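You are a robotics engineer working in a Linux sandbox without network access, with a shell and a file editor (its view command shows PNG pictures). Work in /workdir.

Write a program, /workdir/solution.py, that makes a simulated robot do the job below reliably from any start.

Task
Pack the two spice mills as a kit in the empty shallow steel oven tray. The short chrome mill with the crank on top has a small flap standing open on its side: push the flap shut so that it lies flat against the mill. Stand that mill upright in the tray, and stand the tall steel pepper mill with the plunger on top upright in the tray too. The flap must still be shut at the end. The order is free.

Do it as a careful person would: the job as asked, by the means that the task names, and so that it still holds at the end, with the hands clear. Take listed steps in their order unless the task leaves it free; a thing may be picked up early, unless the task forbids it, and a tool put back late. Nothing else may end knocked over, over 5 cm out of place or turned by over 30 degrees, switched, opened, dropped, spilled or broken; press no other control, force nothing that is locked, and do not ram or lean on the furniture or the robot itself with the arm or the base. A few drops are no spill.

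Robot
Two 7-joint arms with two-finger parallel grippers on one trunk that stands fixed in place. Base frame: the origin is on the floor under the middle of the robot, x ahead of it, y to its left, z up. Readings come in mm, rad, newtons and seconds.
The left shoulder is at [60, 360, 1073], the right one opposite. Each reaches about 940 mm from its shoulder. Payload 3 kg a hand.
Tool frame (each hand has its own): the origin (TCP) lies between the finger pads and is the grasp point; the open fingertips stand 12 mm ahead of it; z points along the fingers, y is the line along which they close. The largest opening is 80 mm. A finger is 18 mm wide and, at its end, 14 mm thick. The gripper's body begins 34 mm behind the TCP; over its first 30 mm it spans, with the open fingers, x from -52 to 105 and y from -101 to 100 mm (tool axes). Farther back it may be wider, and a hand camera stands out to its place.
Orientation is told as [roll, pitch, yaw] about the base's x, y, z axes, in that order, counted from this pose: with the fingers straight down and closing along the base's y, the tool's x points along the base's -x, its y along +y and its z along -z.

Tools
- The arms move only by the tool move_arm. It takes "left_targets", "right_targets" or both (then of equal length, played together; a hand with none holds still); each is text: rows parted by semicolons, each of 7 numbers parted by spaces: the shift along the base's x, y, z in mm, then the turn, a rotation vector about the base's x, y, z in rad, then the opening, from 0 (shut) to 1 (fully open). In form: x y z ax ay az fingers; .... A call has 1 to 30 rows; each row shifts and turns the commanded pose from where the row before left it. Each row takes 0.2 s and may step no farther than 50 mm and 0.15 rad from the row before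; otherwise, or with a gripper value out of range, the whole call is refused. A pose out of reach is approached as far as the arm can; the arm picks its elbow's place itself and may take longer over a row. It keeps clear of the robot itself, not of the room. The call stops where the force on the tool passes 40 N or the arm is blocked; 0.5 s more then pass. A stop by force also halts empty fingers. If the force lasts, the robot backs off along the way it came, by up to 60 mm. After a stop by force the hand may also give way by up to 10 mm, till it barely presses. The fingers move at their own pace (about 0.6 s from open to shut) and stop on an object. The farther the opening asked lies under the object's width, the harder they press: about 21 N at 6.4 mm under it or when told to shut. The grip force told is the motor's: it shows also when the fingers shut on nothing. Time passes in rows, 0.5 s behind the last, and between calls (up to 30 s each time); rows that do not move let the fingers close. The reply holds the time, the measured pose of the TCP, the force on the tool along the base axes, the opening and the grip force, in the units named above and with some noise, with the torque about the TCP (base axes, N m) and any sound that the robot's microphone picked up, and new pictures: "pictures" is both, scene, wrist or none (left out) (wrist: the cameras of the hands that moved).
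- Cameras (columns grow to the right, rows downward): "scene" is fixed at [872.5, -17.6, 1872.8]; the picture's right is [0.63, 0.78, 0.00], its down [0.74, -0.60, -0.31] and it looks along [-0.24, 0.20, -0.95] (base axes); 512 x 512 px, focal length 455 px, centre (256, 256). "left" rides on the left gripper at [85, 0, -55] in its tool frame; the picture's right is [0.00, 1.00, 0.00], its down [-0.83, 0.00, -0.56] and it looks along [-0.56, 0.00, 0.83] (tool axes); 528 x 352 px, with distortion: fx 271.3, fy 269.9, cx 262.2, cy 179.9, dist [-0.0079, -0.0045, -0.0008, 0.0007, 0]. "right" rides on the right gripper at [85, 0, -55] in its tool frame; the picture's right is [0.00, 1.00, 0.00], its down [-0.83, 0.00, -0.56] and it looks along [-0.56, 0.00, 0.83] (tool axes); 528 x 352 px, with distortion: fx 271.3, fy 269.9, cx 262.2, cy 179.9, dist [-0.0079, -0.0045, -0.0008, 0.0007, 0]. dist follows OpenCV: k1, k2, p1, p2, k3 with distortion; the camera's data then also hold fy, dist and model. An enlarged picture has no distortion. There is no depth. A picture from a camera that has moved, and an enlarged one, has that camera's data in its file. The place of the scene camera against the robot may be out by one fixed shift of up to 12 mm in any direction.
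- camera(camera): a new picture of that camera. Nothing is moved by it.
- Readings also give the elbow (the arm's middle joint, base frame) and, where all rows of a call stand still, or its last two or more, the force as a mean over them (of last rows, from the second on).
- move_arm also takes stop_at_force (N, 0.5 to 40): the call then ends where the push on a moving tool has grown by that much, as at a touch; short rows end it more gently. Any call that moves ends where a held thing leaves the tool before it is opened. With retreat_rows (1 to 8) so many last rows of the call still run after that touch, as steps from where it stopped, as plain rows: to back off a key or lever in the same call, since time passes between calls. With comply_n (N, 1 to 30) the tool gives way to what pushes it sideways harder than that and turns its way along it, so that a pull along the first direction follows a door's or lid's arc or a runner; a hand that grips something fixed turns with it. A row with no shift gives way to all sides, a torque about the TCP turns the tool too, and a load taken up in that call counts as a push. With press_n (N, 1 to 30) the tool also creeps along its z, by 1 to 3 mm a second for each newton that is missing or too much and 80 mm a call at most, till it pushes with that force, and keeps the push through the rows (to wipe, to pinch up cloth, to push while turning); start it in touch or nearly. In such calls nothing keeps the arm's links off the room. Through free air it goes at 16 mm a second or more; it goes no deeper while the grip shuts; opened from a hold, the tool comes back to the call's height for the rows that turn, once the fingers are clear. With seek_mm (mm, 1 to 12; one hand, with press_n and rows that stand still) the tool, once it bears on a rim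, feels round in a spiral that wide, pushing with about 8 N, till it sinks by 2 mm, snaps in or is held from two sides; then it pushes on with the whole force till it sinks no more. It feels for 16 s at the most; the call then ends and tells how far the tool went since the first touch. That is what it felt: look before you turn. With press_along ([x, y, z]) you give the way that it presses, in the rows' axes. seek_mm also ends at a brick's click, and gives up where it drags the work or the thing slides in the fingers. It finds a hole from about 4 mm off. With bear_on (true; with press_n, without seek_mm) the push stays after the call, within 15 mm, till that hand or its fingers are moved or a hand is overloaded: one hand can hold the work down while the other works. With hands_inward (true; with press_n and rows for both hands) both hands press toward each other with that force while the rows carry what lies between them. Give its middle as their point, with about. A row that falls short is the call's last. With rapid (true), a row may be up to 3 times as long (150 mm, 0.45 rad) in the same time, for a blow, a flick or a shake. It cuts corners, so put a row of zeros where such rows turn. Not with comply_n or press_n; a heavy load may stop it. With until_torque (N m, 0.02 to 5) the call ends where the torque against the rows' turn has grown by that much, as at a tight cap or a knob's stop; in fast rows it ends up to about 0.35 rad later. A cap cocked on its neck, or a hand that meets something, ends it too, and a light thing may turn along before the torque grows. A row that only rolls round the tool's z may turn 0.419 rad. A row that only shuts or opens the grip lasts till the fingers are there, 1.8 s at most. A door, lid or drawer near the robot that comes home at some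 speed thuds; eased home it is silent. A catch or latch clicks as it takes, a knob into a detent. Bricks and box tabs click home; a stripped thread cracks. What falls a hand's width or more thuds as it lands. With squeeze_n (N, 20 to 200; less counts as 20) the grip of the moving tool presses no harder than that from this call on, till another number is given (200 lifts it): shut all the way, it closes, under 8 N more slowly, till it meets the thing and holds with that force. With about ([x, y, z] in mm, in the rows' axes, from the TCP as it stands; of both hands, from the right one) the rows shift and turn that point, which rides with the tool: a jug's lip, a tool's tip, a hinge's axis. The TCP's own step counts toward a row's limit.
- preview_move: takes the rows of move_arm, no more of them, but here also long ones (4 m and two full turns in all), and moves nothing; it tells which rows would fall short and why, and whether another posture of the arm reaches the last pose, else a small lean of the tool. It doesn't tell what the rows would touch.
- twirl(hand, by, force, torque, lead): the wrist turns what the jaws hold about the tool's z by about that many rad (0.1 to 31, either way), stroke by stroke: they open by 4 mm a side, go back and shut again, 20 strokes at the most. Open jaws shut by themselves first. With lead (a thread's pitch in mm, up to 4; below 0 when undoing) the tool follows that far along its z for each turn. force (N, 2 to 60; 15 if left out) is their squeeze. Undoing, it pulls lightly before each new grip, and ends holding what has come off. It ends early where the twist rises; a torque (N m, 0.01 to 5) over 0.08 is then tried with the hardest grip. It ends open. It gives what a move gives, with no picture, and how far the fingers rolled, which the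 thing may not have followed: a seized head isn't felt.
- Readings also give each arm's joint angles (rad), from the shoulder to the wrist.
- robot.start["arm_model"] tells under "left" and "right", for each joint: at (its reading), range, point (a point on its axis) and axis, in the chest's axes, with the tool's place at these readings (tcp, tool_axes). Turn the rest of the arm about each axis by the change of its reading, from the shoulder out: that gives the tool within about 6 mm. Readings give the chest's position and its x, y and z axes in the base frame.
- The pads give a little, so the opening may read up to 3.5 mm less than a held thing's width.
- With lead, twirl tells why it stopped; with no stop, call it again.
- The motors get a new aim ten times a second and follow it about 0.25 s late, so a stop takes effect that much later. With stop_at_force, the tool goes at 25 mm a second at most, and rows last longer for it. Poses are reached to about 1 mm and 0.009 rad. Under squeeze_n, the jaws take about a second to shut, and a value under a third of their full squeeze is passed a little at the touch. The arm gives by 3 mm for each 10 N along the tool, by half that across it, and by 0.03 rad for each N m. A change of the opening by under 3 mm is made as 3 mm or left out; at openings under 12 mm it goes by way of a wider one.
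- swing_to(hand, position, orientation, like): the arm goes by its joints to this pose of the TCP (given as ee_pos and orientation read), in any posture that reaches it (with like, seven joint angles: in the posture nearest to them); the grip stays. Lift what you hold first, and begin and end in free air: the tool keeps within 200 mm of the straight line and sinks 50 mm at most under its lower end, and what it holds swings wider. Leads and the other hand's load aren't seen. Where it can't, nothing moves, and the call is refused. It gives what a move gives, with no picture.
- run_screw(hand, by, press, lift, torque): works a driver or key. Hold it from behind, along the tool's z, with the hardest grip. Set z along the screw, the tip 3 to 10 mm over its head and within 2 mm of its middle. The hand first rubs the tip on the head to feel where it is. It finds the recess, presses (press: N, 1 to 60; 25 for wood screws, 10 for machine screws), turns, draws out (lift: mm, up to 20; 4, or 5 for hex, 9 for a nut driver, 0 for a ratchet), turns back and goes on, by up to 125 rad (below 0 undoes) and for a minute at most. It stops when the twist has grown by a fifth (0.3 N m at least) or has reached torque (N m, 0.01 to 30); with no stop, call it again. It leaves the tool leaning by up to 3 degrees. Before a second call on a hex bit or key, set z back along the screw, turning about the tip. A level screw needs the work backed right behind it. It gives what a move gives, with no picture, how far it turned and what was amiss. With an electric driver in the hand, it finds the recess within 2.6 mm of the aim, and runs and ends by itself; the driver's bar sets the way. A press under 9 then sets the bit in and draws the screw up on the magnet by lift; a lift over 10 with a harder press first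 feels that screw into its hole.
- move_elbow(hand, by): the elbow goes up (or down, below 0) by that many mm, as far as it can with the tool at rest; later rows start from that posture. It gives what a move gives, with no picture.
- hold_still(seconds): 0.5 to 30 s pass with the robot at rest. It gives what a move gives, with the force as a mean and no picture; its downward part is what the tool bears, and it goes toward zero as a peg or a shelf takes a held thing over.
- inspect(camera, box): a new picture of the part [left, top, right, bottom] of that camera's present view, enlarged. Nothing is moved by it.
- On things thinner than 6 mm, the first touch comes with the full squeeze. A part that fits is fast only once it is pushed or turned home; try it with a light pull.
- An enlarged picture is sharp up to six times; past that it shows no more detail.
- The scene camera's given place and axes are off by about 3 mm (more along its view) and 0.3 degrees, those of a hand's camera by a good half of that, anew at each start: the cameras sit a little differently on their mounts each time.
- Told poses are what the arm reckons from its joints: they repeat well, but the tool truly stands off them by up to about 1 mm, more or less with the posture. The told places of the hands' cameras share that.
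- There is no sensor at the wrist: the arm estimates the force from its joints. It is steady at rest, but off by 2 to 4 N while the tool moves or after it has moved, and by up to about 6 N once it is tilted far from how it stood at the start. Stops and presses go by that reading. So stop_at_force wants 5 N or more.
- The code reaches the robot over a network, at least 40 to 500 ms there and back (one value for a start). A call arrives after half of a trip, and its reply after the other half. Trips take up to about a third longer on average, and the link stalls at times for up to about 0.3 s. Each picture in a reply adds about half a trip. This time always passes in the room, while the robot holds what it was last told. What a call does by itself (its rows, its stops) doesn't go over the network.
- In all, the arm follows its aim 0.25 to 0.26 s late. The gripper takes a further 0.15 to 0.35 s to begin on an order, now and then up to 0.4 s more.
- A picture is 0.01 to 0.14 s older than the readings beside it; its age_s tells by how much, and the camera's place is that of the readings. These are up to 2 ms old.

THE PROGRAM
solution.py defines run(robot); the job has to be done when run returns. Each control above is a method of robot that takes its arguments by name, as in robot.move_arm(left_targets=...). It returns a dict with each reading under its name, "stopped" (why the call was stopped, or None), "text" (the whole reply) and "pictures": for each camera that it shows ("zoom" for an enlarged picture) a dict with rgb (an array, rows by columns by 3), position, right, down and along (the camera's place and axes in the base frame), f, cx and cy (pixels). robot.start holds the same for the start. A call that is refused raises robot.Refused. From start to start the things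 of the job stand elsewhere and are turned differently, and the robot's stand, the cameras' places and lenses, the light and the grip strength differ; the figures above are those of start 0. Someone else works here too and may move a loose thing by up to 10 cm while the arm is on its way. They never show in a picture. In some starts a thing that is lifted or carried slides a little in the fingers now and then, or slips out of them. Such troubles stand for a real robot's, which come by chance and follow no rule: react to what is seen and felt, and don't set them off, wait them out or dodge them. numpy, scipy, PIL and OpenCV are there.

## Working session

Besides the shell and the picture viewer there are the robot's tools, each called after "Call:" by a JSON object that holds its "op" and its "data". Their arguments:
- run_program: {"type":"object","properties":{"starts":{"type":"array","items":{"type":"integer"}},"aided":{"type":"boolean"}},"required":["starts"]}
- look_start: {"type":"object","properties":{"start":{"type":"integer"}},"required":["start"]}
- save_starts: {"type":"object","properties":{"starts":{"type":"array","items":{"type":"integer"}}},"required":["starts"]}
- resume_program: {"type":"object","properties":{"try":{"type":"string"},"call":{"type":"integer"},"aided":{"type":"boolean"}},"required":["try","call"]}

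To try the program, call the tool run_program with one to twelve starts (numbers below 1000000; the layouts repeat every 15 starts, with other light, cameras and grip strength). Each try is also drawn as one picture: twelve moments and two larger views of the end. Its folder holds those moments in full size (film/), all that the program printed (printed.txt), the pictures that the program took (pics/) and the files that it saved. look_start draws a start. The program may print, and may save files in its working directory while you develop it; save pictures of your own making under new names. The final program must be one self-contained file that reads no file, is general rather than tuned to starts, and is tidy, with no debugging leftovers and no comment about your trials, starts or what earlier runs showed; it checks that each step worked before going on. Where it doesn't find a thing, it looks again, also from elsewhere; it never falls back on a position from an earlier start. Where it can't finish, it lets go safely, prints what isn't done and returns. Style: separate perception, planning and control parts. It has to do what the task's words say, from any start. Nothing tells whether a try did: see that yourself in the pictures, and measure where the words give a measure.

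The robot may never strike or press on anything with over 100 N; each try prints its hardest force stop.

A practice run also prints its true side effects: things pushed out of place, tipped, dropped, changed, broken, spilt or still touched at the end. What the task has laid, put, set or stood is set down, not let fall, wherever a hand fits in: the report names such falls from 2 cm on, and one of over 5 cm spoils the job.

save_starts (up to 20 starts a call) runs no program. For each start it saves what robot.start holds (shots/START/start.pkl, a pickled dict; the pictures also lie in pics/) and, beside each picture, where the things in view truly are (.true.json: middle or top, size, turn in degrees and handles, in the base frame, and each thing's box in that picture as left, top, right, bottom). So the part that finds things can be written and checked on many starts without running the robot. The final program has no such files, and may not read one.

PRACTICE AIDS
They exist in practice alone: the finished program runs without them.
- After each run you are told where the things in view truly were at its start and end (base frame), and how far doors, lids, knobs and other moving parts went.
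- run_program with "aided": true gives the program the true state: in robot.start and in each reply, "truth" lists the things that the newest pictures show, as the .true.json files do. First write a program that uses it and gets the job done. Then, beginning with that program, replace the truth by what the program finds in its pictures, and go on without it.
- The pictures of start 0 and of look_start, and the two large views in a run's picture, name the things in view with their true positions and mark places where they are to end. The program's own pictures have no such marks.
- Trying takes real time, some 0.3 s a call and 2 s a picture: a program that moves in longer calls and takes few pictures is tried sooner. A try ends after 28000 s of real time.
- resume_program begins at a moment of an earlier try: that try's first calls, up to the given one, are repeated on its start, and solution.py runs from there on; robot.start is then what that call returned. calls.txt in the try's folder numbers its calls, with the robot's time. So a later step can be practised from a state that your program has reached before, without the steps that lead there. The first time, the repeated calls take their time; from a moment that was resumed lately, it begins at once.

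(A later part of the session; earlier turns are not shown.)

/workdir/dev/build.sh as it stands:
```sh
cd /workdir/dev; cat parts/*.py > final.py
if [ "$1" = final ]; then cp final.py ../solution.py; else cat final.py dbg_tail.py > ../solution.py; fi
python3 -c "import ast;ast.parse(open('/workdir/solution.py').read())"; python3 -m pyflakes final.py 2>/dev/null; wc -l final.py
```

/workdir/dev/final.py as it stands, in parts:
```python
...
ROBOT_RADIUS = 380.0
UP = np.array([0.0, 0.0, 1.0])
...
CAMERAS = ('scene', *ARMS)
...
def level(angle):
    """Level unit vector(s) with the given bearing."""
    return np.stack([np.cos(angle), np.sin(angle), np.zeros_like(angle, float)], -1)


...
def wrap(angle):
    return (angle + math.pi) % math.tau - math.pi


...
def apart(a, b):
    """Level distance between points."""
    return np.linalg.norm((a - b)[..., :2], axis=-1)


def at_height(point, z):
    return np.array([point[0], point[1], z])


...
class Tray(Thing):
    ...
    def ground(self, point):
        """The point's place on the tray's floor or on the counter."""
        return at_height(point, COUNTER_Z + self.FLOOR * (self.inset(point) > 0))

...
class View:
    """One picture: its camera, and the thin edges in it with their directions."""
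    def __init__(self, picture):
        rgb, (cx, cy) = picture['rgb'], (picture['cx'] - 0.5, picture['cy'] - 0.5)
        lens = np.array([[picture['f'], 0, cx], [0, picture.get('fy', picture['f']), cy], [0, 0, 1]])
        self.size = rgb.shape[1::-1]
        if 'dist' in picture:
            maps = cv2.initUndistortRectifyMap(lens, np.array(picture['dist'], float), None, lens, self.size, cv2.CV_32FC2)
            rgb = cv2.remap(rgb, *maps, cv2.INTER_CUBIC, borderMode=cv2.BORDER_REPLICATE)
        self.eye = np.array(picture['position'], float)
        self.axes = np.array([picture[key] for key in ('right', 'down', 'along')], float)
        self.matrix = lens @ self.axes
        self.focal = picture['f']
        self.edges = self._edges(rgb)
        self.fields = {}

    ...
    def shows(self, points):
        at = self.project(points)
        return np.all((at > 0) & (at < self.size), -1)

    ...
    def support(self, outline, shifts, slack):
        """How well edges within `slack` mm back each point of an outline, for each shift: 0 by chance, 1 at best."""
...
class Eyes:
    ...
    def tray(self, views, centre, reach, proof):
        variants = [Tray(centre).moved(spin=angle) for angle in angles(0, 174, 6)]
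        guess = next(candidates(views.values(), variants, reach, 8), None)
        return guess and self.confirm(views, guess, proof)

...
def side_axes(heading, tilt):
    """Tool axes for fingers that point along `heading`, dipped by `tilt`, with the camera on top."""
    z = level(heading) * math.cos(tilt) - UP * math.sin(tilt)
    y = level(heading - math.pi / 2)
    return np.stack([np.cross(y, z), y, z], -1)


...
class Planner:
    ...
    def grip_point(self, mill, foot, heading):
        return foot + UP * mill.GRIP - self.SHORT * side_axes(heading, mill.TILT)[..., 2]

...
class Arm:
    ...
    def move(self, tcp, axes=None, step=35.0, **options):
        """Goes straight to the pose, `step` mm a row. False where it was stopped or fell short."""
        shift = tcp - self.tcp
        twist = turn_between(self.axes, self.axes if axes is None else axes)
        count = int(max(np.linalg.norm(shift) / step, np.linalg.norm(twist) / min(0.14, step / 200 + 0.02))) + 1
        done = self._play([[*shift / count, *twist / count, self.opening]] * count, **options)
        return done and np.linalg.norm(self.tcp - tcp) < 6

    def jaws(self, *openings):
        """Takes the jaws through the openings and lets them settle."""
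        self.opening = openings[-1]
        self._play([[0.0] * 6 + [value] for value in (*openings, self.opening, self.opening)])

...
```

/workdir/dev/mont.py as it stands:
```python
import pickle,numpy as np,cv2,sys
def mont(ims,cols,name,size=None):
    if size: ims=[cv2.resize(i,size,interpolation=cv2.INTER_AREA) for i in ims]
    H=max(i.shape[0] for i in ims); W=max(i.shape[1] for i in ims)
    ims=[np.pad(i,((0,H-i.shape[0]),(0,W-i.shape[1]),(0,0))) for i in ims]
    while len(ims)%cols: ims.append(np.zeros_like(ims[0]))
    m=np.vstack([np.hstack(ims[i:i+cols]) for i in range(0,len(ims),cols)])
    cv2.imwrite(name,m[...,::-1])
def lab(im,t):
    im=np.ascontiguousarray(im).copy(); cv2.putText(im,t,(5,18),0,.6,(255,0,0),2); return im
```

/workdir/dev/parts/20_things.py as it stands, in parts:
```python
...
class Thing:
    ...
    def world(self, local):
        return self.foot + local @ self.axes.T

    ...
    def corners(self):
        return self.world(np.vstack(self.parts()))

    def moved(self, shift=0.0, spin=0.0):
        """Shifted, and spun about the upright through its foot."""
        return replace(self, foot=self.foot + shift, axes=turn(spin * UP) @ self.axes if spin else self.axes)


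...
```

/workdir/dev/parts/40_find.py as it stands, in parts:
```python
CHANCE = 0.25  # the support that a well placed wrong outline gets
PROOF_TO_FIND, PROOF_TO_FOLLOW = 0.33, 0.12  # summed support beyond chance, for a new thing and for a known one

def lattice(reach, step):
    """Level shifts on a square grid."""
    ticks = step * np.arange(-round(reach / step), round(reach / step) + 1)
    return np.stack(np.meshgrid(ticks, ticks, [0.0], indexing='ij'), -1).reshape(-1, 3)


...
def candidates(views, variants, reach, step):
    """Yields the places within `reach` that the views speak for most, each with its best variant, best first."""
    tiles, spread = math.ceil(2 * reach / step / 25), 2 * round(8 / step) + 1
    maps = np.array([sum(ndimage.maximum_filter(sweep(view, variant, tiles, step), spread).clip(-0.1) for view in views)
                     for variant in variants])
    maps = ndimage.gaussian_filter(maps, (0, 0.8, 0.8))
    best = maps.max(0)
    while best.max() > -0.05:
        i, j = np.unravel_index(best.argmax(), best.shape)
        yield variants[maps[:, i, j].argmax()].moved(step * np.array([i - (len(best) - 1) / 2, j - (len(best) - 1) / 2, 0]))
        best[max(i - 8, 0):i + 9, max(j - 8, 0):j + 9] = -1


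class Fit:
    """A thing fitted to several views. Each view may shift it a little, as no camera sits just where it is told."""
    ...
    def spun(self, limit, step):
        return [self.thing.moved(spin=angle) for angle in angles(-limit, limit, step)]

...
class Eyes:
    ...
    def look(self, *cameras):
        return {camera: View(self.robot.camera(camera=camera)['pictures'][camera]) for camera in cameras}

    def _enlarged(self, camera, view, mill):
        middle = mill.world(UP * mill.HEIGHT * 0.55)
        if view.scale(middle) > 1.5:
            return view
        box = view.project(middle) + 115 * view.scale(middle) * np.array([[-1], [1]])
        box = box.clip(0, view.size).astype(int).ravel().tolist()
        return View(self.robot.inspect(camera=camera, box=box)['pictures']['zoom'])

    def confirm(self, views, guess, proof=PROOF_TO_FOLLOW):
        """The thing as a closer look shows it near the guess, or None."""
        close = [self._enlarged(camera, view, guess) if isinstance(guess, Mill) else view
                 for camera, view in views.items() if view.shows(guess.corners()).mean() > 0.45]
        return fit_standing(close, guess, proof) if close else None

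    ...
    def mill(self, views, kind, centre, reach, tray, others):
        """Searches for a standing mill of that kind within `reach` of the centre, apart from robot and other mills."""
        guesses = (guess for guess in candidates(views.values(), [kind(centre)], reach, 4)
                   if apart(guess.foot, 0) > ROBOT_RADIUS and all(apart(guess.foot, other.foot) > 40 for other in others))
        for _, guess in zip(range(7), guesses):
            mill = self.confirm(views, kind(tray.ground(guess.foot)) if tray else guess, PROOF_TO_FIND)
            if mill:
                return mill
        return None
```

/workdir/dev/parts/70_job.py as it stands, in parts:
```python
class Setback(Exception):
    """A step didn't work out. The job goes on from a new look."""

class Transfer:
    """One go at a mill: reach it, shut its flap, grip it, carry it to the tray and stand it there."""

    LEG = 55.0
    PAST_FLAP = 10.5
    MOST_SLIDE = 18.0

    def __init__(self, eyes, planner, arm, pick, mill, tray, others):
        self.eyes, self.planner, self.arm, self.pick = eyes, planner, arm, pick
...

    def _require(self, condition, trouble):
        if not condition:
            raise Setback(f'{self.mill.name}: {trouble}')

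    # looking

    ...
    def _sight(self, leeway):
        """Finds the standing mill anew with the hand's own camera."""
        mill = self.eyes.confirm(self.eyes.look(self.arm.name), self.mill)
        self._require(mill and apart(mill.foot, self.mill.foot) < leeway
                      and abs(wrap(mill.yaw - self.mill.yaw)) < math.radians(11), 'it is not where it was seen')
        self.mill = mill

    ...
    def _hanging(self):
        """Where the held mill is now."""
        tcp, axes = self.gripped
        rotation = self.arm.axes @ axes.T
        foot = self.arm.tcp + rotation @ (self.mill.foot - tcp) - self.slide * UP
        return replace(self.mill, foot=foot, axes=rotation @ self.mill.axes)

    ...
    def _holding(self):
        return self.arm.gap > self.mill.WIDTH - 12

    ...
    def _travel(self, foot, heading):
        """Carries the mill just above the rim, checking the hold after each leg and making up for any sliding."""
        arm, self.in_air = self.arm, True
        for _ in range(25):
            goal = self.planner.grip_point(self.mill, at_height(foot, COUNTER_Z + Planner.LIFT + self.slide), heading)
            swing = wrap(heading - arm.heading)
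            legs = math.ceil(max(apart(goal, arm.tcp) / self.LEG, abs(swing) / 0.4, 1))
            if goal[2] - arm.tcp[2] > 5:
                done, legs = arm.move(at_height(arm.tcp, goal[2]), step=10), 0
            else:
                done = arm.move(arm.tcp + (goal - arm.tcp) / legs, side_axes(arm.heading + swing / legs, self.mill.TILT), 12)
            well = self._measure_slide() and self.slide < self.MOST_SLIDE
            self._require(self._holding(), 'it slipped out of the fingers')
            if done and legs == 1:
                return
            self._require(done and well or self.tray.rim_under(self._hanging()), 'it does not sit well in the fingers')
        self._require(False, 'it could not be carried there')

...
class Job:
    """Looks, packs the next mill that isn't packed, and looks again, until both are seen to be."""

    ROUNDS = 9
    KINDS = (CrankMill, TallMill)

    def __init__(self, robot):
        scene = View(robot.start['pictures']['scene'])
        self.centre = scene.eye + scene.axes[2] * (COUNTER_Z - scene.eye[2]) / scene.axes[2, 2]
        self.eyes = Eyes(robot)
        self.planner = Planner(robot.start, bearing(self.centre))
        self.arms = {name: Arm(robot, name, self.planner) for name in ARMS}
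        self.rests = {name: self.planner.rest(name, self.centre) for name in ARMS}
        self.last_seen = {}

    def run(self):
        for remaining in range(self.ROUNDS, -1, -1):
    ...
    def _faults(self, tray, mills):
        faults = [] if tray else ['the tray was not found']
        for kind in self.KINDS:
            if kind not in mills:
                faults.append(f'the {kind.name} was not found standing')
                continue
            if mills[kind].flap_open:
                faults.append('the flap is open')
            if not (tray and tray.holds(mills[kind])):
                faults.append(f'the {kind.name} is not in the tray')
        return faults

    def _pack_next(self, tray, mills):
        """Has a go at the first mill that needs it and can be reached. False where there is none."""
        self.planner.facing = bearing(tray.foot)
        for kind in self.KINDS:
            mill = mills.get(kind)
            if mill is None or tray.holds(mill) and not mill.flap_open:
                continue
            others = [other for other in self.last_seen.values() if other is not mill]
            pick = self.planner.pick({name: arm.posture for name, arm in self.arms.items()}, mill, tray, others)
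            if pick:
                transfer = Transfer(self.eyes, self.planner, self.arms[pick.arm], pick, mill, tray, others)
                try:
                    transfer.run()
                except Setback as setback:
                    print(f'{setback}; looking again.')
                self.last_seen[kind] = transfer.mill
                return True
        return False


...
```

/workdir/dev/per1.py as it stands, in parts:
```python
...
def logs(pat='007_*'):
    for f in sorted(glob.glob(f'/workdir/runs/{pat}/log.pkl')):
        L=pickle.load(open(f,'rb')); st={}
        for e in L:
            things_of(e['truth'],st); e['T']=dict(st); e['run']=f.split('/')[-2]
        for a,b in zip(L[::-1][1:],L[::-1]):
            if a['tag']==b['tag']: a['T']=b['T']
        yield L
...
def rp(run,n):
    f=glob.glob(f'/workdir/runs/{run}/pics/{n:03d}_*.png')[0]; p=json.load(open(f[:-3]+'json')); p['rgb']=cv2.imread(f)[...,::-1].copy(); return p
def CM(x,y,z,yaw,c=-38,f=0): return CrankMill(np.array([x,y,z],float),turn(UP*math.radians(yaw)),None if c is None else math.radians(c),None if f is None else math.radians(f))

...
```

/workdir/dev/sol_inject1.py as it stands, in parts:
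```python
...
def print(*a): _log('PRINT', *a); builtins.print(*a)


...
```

View /workdir/dev/a.png

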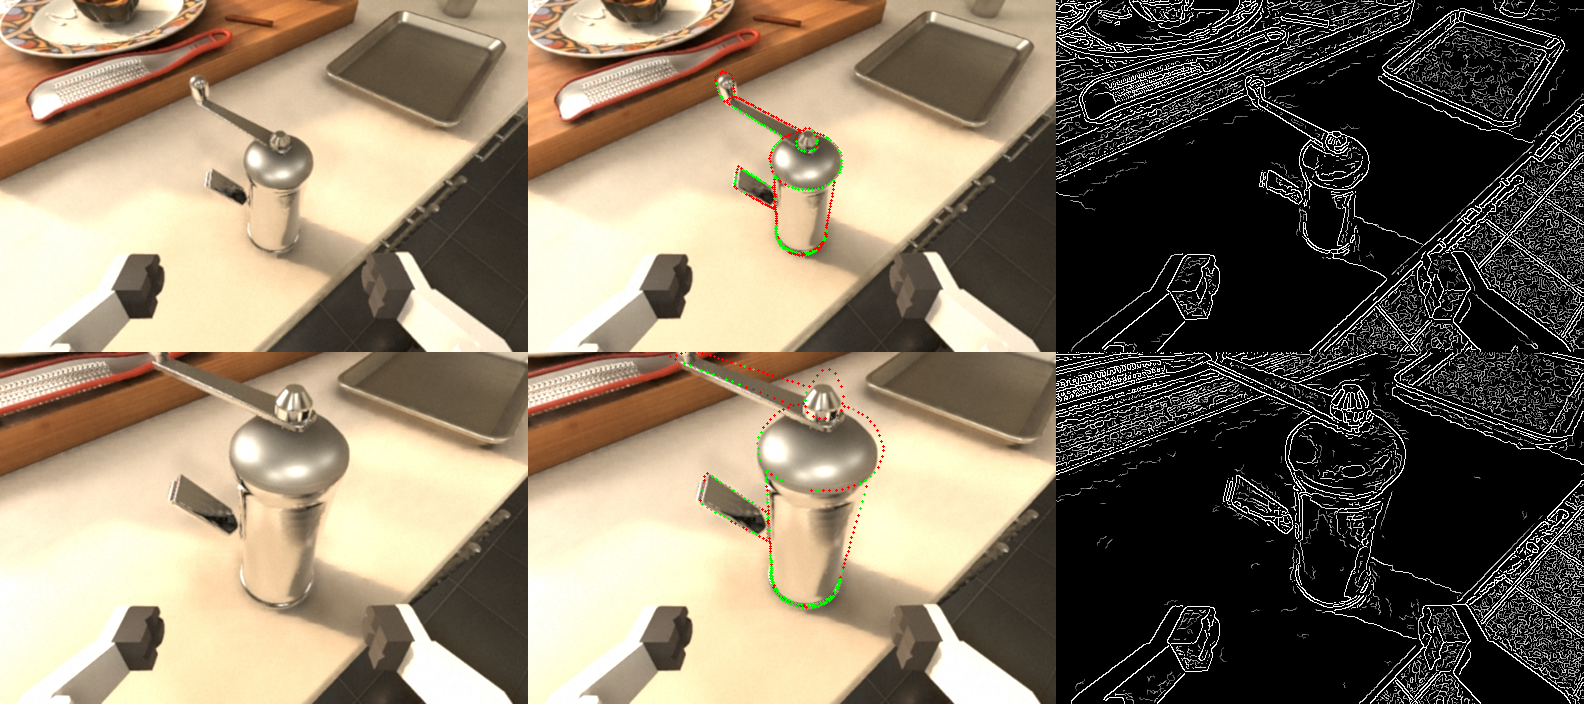

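```bash
cd /workdir/dev; cat > t13.py <<'E'
from per1 import *
import os
def choose(self, variants, reach, step, heights=(0,)):
    grid, trials = np.concatenate([lattice(reach, step)+h*UP for h in heights]), []
    for variant in variants:
        evidence, shifts, scores = 0.0, [], []
        for view, shift in zip(self.views, self.shifts):
            outline = view.outline(variant.moved(shift), max(2 * step, 2))
            totals = view.support(outline, grid, max(0.6 * step, 0.7)).sum(1)
            seen = view.shows(outline[0] + grid[totals.argmax()])
            evidence += totals.max() - CHANCE * seen.sum()
            shifts.append(shift + grid[totals.argmax()])
            scores.append(totals.max() / max(seen.sum(), 0.6 * len(seen)))
        trials.append((evidence, variant, np.array(shifts), np.array(scores)))
    _, self.thing, self.shifts, self.scores = max(trials, key=lambda trial: trial[0])
Fit.choose=choose
def fz(v,g,z):
    fit=Fit([v],g); cr=isinstance(g,CrankMill)
    fit.choose(fit.spun(12,4) if cr else [g],20,2)
    if z: fit.choose([fit.thing],6,1,range(-z,z+1))
    if cr: fit.choose(fit.spun(3,1),2,1)
    fit.choose([fit.thing],1.5,.5,(-.5,0,.5) if z else (0,))
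    return fit
R={}; rng=np.random.default_rng(0)
for L in logs('00[67]_*'):
    for e in L:
        t=e['tag']
        if t[-1] not in '01' or e['cam']=='scene' or t[:-1] in ('grip','lift','over','down'): continue
        i=int(t[-1]); T=e['T'][i]; v=View(e['pic']); d=np.linalg.norm(v.eye-T.world(UP*70))
        if v.shows(T.corners()).mean()<.45 or d>500: continue
        for z in (0,5):
            f=fz(v,T,z); bad=fz(v,T.moved(80*level(np.array(rng.uniform(0,7)))),z)
            R.setdefault((t,'zoom' in e,z),[]).append((f.scores[0],np.linalg.norm(f.shifts[0][:2]),f.shifts[0][2],abs(math.degrees(wrap(f.thing.yaw-T.yaw))),bad.scores[0],d))
for k in sorted(R):
    a=np.array(R[k]); print(k,len(a),'score',np.percentile(a[:,0],[0,50]),'err',np.percentile(a[:,1],[50,100]),'z',np.percentile(a[:,2],[0,50,100]),'yaw',a[:,3].max().round(),'false',a[:,4].max().round(2),'d',a[:,5].mean().round())
for n in (37,38,219):
    v=View(rp('013_start55',n)); print(n,[(f.scores,f.shifts[0]) for f in (fz(v,CM(565,375,900,52,-38,40),z) for z in (0,5))])
E
python3 t13.py
```

```text
('after0', False, 0) 23 score [0.43 0.51] err [1.5  4.53] z [0. 0. 0.] yaw 2.0 false 0.15 d 216.0
('after0', False, 5) 23 score [0.43 0.51] err [2.5  5.59] z [-3.5  0.5  3.5] yaw 2.0 false 0.24 d 216.0
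('after0', True, 0) 11 score [0.5  0.55] err [1.5  4.12] z [0. 0. 0.] yaw 2.0 false 0.19 d 216.0
('after0', True, 5) 11 score [0.51 0.56] err [2.55 4.03] z [-1.5 -1.   3.5] yaw 1.0 false 0.22 d 216.0
('after1', False, 0) 23 score [0.53 0.61] err [1.8  4.27] z [0. 0. 0.] yaw 0.0 false 0.2 d 283.0
('after1', False, 5) 23 score [0.54 0.63] err [2.12 4.12] z [-3.5 -0.5  3.5] yaw 0.0 false 0.22 d 283.0
('after1', True, 0) 11 score [0.58 0.62] err [1.5  3.16] z [0. 0. 0.] yaw 0.0 false 0.28 d 282.0
('after1', True, 5) 11 score [0.65 0.68] err [2.12 3.64] z [-3.5 -0.5  3.5] yaw 0.0 false 0.26 d 282.0
('around0', False, 0) 24 score [0.51 0.7 ] err [1.31 3.91] z [0. 0. 0.] yaw 3.0 false 0.3 d 101.0
('around0', False, 5) 24 score [0.73 0.78] err [1.8  3.91] z [-2.5  -0.25  3.  ] yaw 3.0 false 0.29 d 101.0
('around1', False, 0) 23 score [0.42 0.61] err [2.24 5.  ] z [0. 0. 0.] yaw 0.0 false 0.19 d 175.0
('around1', False, 5) 23 score [0.68 0.78] err [2.06 3.81] z [-4.  -0.5  3.5] yaw 0.0 false 0.25 d 175.0
('back0', False, 0) 24 score [0.53 0.62] err [1.8  4.92] z [0. 0. 0.] yaw 12.0 false 0.21 d 127.0
('back0', False, 5) 24 score [0.55 0.64] err [2.   3.91] z [-2.5  0.   3.5] yaw 12.0 false 0.24 d 127.0
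('back1', False, 0) 23 score [0.52 0.64] err [1.8  4.03] z [0. 0. 0.] yaw 0.0 false 0.34 d 194.0
('back1', False, 5) 23 score [0.63 0.74] err [2.06 3.61] z [-3.   0.   3.5] yaw 0.0 false 0.34 d 194.0
('front0', False, 0) 24 score [0.52 0.61] err [1.69 4.27] z [0. 0. 0.] yaw 3.0 false 0.23 d 127.0
('front0', False, 5) 24 score [0.6  0.68] err [2.06 4.61] z [-3.5 -0.5  3. ] yaw 3.0 false 0.36 d 127.0
('front1', False, 0) 23 score [0.5  0.66] err [2.06 4.03] z [0. 0. 0.] yaw 0.0 false 0.2 d 195.0
('front1', False, 5) 23 score [0.55 0.73] err [2.06 4.03] z [-3.5 -0.5  3.5] yaw 0.0 false 0.15 d 195.0
('hover0', False, 0) 24 score [0.39 0.52] err [1.8  3.16] z [0. 0. 0.] yaw 2.0 false 0.22 d 348.0
('hover0', False, 5) 24 score [0.39 0.52] err [2.24 4.47] z [-5.5 -4.5  5. ] yaw 2.0 false 0.23 d 348.0
('hover0', True, 0) 12 score [0.55 0.63] err [1.78 3.16] z [0. 0. 0.] yaw 1.0 false 0.17 d 348.0
('hover0', True, 5) 12 score [0.59 0.64] err [2.09 3.61] z [-4.5 -0.5  2. ] yaw 1.0 false 0.25 d 348.0
('hover1', False, 0) 23 score [0.52 0.63] err [1.8  3.91] z [0. 0. 0.] yaw 0.0 false 0.17 d 349.0
('hover1', False, 5) 23 score [0.52 0.64] err [2.55 4.47] z [-5.  -1.5  2.5] yaw 0.0 false 0.17 d 349.0
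('hover1', True, 0) 11 score [0.62 0.69] err [1.8  3.54] z [0. 0. 0.] yaw 0.0 false 0.2 d 349.0
('hover1', True, 5) 11 score [0.65 0.7 ] err [1.8  3.35] z [-3.5 -1.   2.5] yaw 0.0 false 0.21 d 349.0
('look0', False, 0) 24 score [0.43 0.52] err [1.46 3.35] z [0. 0. 0.] yaw 2.0 false 0.22 d 216.0
('look0', False, 5) 24 score [0.43 0.56] err [2.39 5.83] z [-5.  -2.5  1.5] yaw 1.0 false 0.21 d 216.0
('look0', True, 0) 12 score [0.48 0.55] err [1.46 3.35] z [0. 0. 0.] yaw 2.0 false 0.24 d 216.0
('look0', True, 5) 12 score [0.5 0.6] err [3.18 6.1 ] z [-5.   -2.25  3.5 ] yaw 1.0 false 0.21 d 216.0
('look1', False, 0) 23 score [0.51 0.63] err [1.8  4.03] z [0. 0. 0.] yaw 0.0 false 0.16 d 283.0
('look1', False, 5) 23 score [0.54 0.65] err [2.06 4.03] z [-3.5 -0.5  4.5] yaw 0.0 false 0.16 d 283.0
('look1', True, 0) 11 score [0.6  0.65] err [2.   3.54] z [0. 0. 0.] yaw 0.0 false 0.15 d 282.0
('look1', True, 5) 11 score [0.62 0.7 ] err [2.06 3.35] z [-3.5  0.   3. ] yaw 0.0 false 0.17 d 282.0
37 [(array([0.39]), array([-1.,  2.,  0.])), (array([0.54]), array([ 2. , -1.5, -5.5]))]
38 [(array([0.4]), array([-1.5,  1. ,  0. ])), (array([0.53]), array([ 1.5, -1. , -5.5]))]
219 [(array([0.47]), array([-1.5,  1. ,  0. ])), (array([0.65]), array([ 1.5, -1.5, -4.5]))]
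```

```bash
cd /workdir/dev; for d in ../runs/009* ../runs/012* ../runs/013*; do grep SURVEY $d/dbg.txt | grep -o "90[04]. *\] y-*[0-9]* c-*[0-9]* f[0-9]*" | awk '{print substr($1,1,3),$(NF-1),$NF}'; done | sort | uniq -c | tr '\n' ';'; python3 - <<'E'
def sub(f,a,b):
    s=open(f).read(); assert s.count(a)==1,(f,a,s.count(a)); open(f,'w').write(s.replace(a,b))
f='parts/30_view.py'
sub(f,'''            maps = cv2.initUndistortRectifyMap(lens, np.array(picture['dist'], float), None, lens, self.size, cv2.CV_32FC2)
''','''            distortion = np.array(picture['dist'], float)
            maps = cv2.initUndistortRectifyMap(lens, distortion, None, lens, self.size, cv2.CV_32FC2)
''')
f='parts/40_find.py'
sub(f,'= 0.33, 0.12 ','= 0.33, 0.08 ')
sub(f,'''        yield variants[maps[:, i, j].argmax()].moved(step * np.array([i - (len(best) - 1) / 2, j - (len(best) - 1) / 2, 0]))
''','''        yield variants[maps[:, i, j].argmax()].moved(step * np.array([i - middle, j - middle, 0]))
''')
sub(f,'''    best = maps.max(0)
''','''    best, middle = maps.max(0), (25 * tiles - 1) / 2
''')
sub(f,'''        guesses = (guess for guess in candidates(views.values(), [kind(centre)], reach, 4)
                   if apart(guess.foot, 0) > ROBOT_RADIUS and all(apart(guess.foot, other.foot) > 40 for other in others))
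''','''        guesses = (guess for guess in candidates(views.values(), [kind(centre)], reach, 4)
                   if apart(guess.foot, 0) > ROBOT_RADIUS
                   and all(apart(guess.foot, other.foot) > 40 for other in others))
''')
sub(f,'''        return View(self.robot.inspect(camera=camera, box=box)['pictures']['zoom'])
''','''        try:
            return View(self.robot.inspect(camera=camera, box=box)['pictures']['zoom'])
        except self.robot.Refused:
            return view
''')
f='parts/70_job.py'
sub(f,'''        """Finds the standing mill anew with the hand's own camera."""
        mill = self.eyes.confirm(self.eyes.look(self.arm.name), self.mill)
''','''        """Finds the standing mill anew with the hand's own camera or, where that is unsure, with all of them."""
        mill = (self.eyes.confirm(self.eyes.look(self.arm.name), self.mill)
                or self.eyes.confirm(self.eyes.look(*CAMERAS), self.mill))
''')
sub(f,'''                done = arm.move(arm.tcp + (goal - arm.tcp) / legs, side_axes(arm.heading + swing / legs, self.mill.TILT), 12)
''','''                axes = side_axes(arm.heading + swing / legs, self.mill.TILT)
                done = arm.move(arm.tcp + (goal - arm.tcp) / legs, axes, 12)
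''')
sub(f,"    ROUNDS = 9\n","    ROUNDS, GOES_IN_A_ROW = 12, 4\n")
sub(f,"        self.last_seen = {}\n","        self.last_seen = {}\n        self.goes = dict.fromkeys(self.KINDS, 0)\n")
sub(f,'''        for kind in self.KINDS:
            mill = mills.get(kind)
            if mill is None or''','''        for kind in sorted(self.KINDS, key=lambda kind: self.goes[kind] // self.GOES_IN_A_ROW):
            mill = mills.get(kind)
            if mill is None or''')
sub(f,"                self.last_seen[kind] = transfer.mill\n","                self.last_seen[kind] = transfer.mill\n                self.goes[kind] += 1\n")
E
bash build.sh; awk 'length>120{print FILENAME": "FNR": "length}' parts/*.py; sed -n '/^class Transfer/,/^class Job/p' final.py | sed -n '/def _carry/,$p'
```

```text
      1 900 c-38 f10;     38 900 c-38 f40;     31 904 c-38 f0;      1 904 c-38 f10;      3 904 c-38 f40;     30 904 c-38 f5;1073 final.py
    def _carry(self):
        """Takes the mill to a place in the tray, following the tray if that is moved; failing that, back again."""
        place = None
        for _ in range(5):
            views = self.eyes.look(*CAMERAS)
            if not self._tray_moved(views) and place and self._lower():
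                return
            self._others_moved(views, self._hanging())
            place = self.planner.place(self.arm.name, self.arm.posture, self.arm.heading, self._hanging(),
                                       self.tray, self.others)
            if place is None:
                break
            self._travel(*place)
        if self.in_air:
            self._travel(self.mill.foot, self.pick.heading)
        self._require(False, 'no place for it was found in the tray')

    def _travel(self, foot, heading):
        """Carries the mill just above the rim, checking the hold after each leg and making up for any sliding."""
        arm, self.in_air = self.arm, True
        for _ in range(25):
            goal = self.planner.grip_point(self.mill, at_height(foot, COUNTER_Z + Planner.LIFT + self.slide), heading)
            swing = wrap(heading - arm.heading)
            legs = math.ceil(max(apart(goal, arm.tcp) / self.LEG, abs(swing) / 0.4, 1))
            if goal[2] - arm.tcp[2] > 5:
                done, legs = arm.move(at_height(arm.tcp, goal[2]), step=10), 0
            else:
                axes = side_axes(arm.heading + swing / legs, self.mill.TILT)
                done = arm.move(arm.tcp + (goal - arm.tcp) / legs, axes, 12)
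            well = self._measure_slide() and self.slide < self.MOST_SLIDE
            self._require(self._holding(), 'it slipped out of the fingers')
            if done and legs == 1:
                return
            self._require(done and well or self.tray.rim_under(self._hanging()), 'it does not sit well in the fingers')
        self._require(False, 'it could not be carried there')

    def _lower(self):
        """Sets the mill down by touch. False where it comes to rest on something higher than the ground."""
        for force in (7, 9, 12):
            before = self.arm.tcp
            self.arm.move(before - UP * (self._clearance() + 6), step=2, stop_at_force=force)
            firm = self.arm.stopped and before[2] - self.arm.tcp[2] < 3
            seen = self._measure_slide()
            rests = firm and not self.tray.rim_under(self._hanging()) and (self._clearance() < 10 or not seen)
            if rests or self._clearance() < 4 or not self._holding():
                self.in_air = False
                return True
        return False

    def _let_go(self):
        """Stands down what is held, opens the jaws and backs out at the height at which the hand passes the crank."""
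        arm = self.arm
        if self.in_air and self._holding():
            self._lower()
        if arm.opening < 1:
            stood = self.gripped and self._holding()
            arm.jaws(0.75, 0.85, 1.0)
            if stood:
                self.mill = replace(self._hanging(), foot=self.tray.ground(self._hanging().foot))
                low = self.planner.grip_point(self.mill, self.mill.foot, arm.heading)[2]
                if arm.tcp[2] > low + 3:
                    arm.move(at_height(arm.tcp, low), step=4, stop_at_force=10)
        for back, up in self.way_out:
            arm.move(arm.tcp - back * level(arm.heading) + up * UP, step=12 + up / 5)
        arm.rise()


class Job:
```

```bash
cd /workdir/dev; python3 - <<'E'
def sub(f,a,b):
    s=open(f).read(); assert s.count(a)==1,(f,a,s.count(a)); open(f,'w').write(s.replace(a,b))
f='parts/70_job.py'
sub(f,'''            stood = self.gripped and self._holding()
            arm.jaws(0.75, 0.85, 1.0)
            if stood:
                self.mill = replace(self._hanging(), foot=self.tray.ground(self._hanging().foot))
                low = self.planner.grip_point(self.mill, self.mill.foot, arm.heading)[2]
                if arm.tcp[2] > low + 3:
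                    arm.move(at_height(arm.tcp, low), step=4, stop_at_force=10)
''','''            arm.jaws(0.75, 0.85, 1.0)
        if self.gripped:
            self.mill = replace(self._hanging(), foot=self.tray.ground(self._hanging().foot))
            low = self.planner.grip_point(self.mill, self.mill.foot, arm.heading)[2]
            if arm.tcp[2] > low + 3:
                arm.move(at_height(arm.tcp, low), step=4, stop_at_force=10)
''')
sub(f,'''        self._require(False, 'no place for it was found in the tray')''','''        raise Setback('no place for it was found in the tray')''')
sub(f,'''        self._require(False, 'it could not be carried there')''','''        raise Setback('it could not be carried there')''')
sub(f,'''    def _require(self, condition, trouble):
        if not condition:
            raise Setback(f'{self.mill.name}: {trouble}')

''','')
sub(f,'''class Transfer:''','''def require(condition, trouble):
    if not condition:
        raise Setback(trouble)


class Transfer:''')
sub(f,"print(f'{setback}; looking again.')","print(f'{kind.name}: {setback}; looking again.')")
s=open(f).read().replace('self._require(','require(').replace("\n                      and abs(wrap(mill.yaw","\n                and abs(wrap(mill.yaw"); open(f,'w').write(s)
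E
bash build.sh; cp final.py final_v3.py
```

```text
1073 final.py
```

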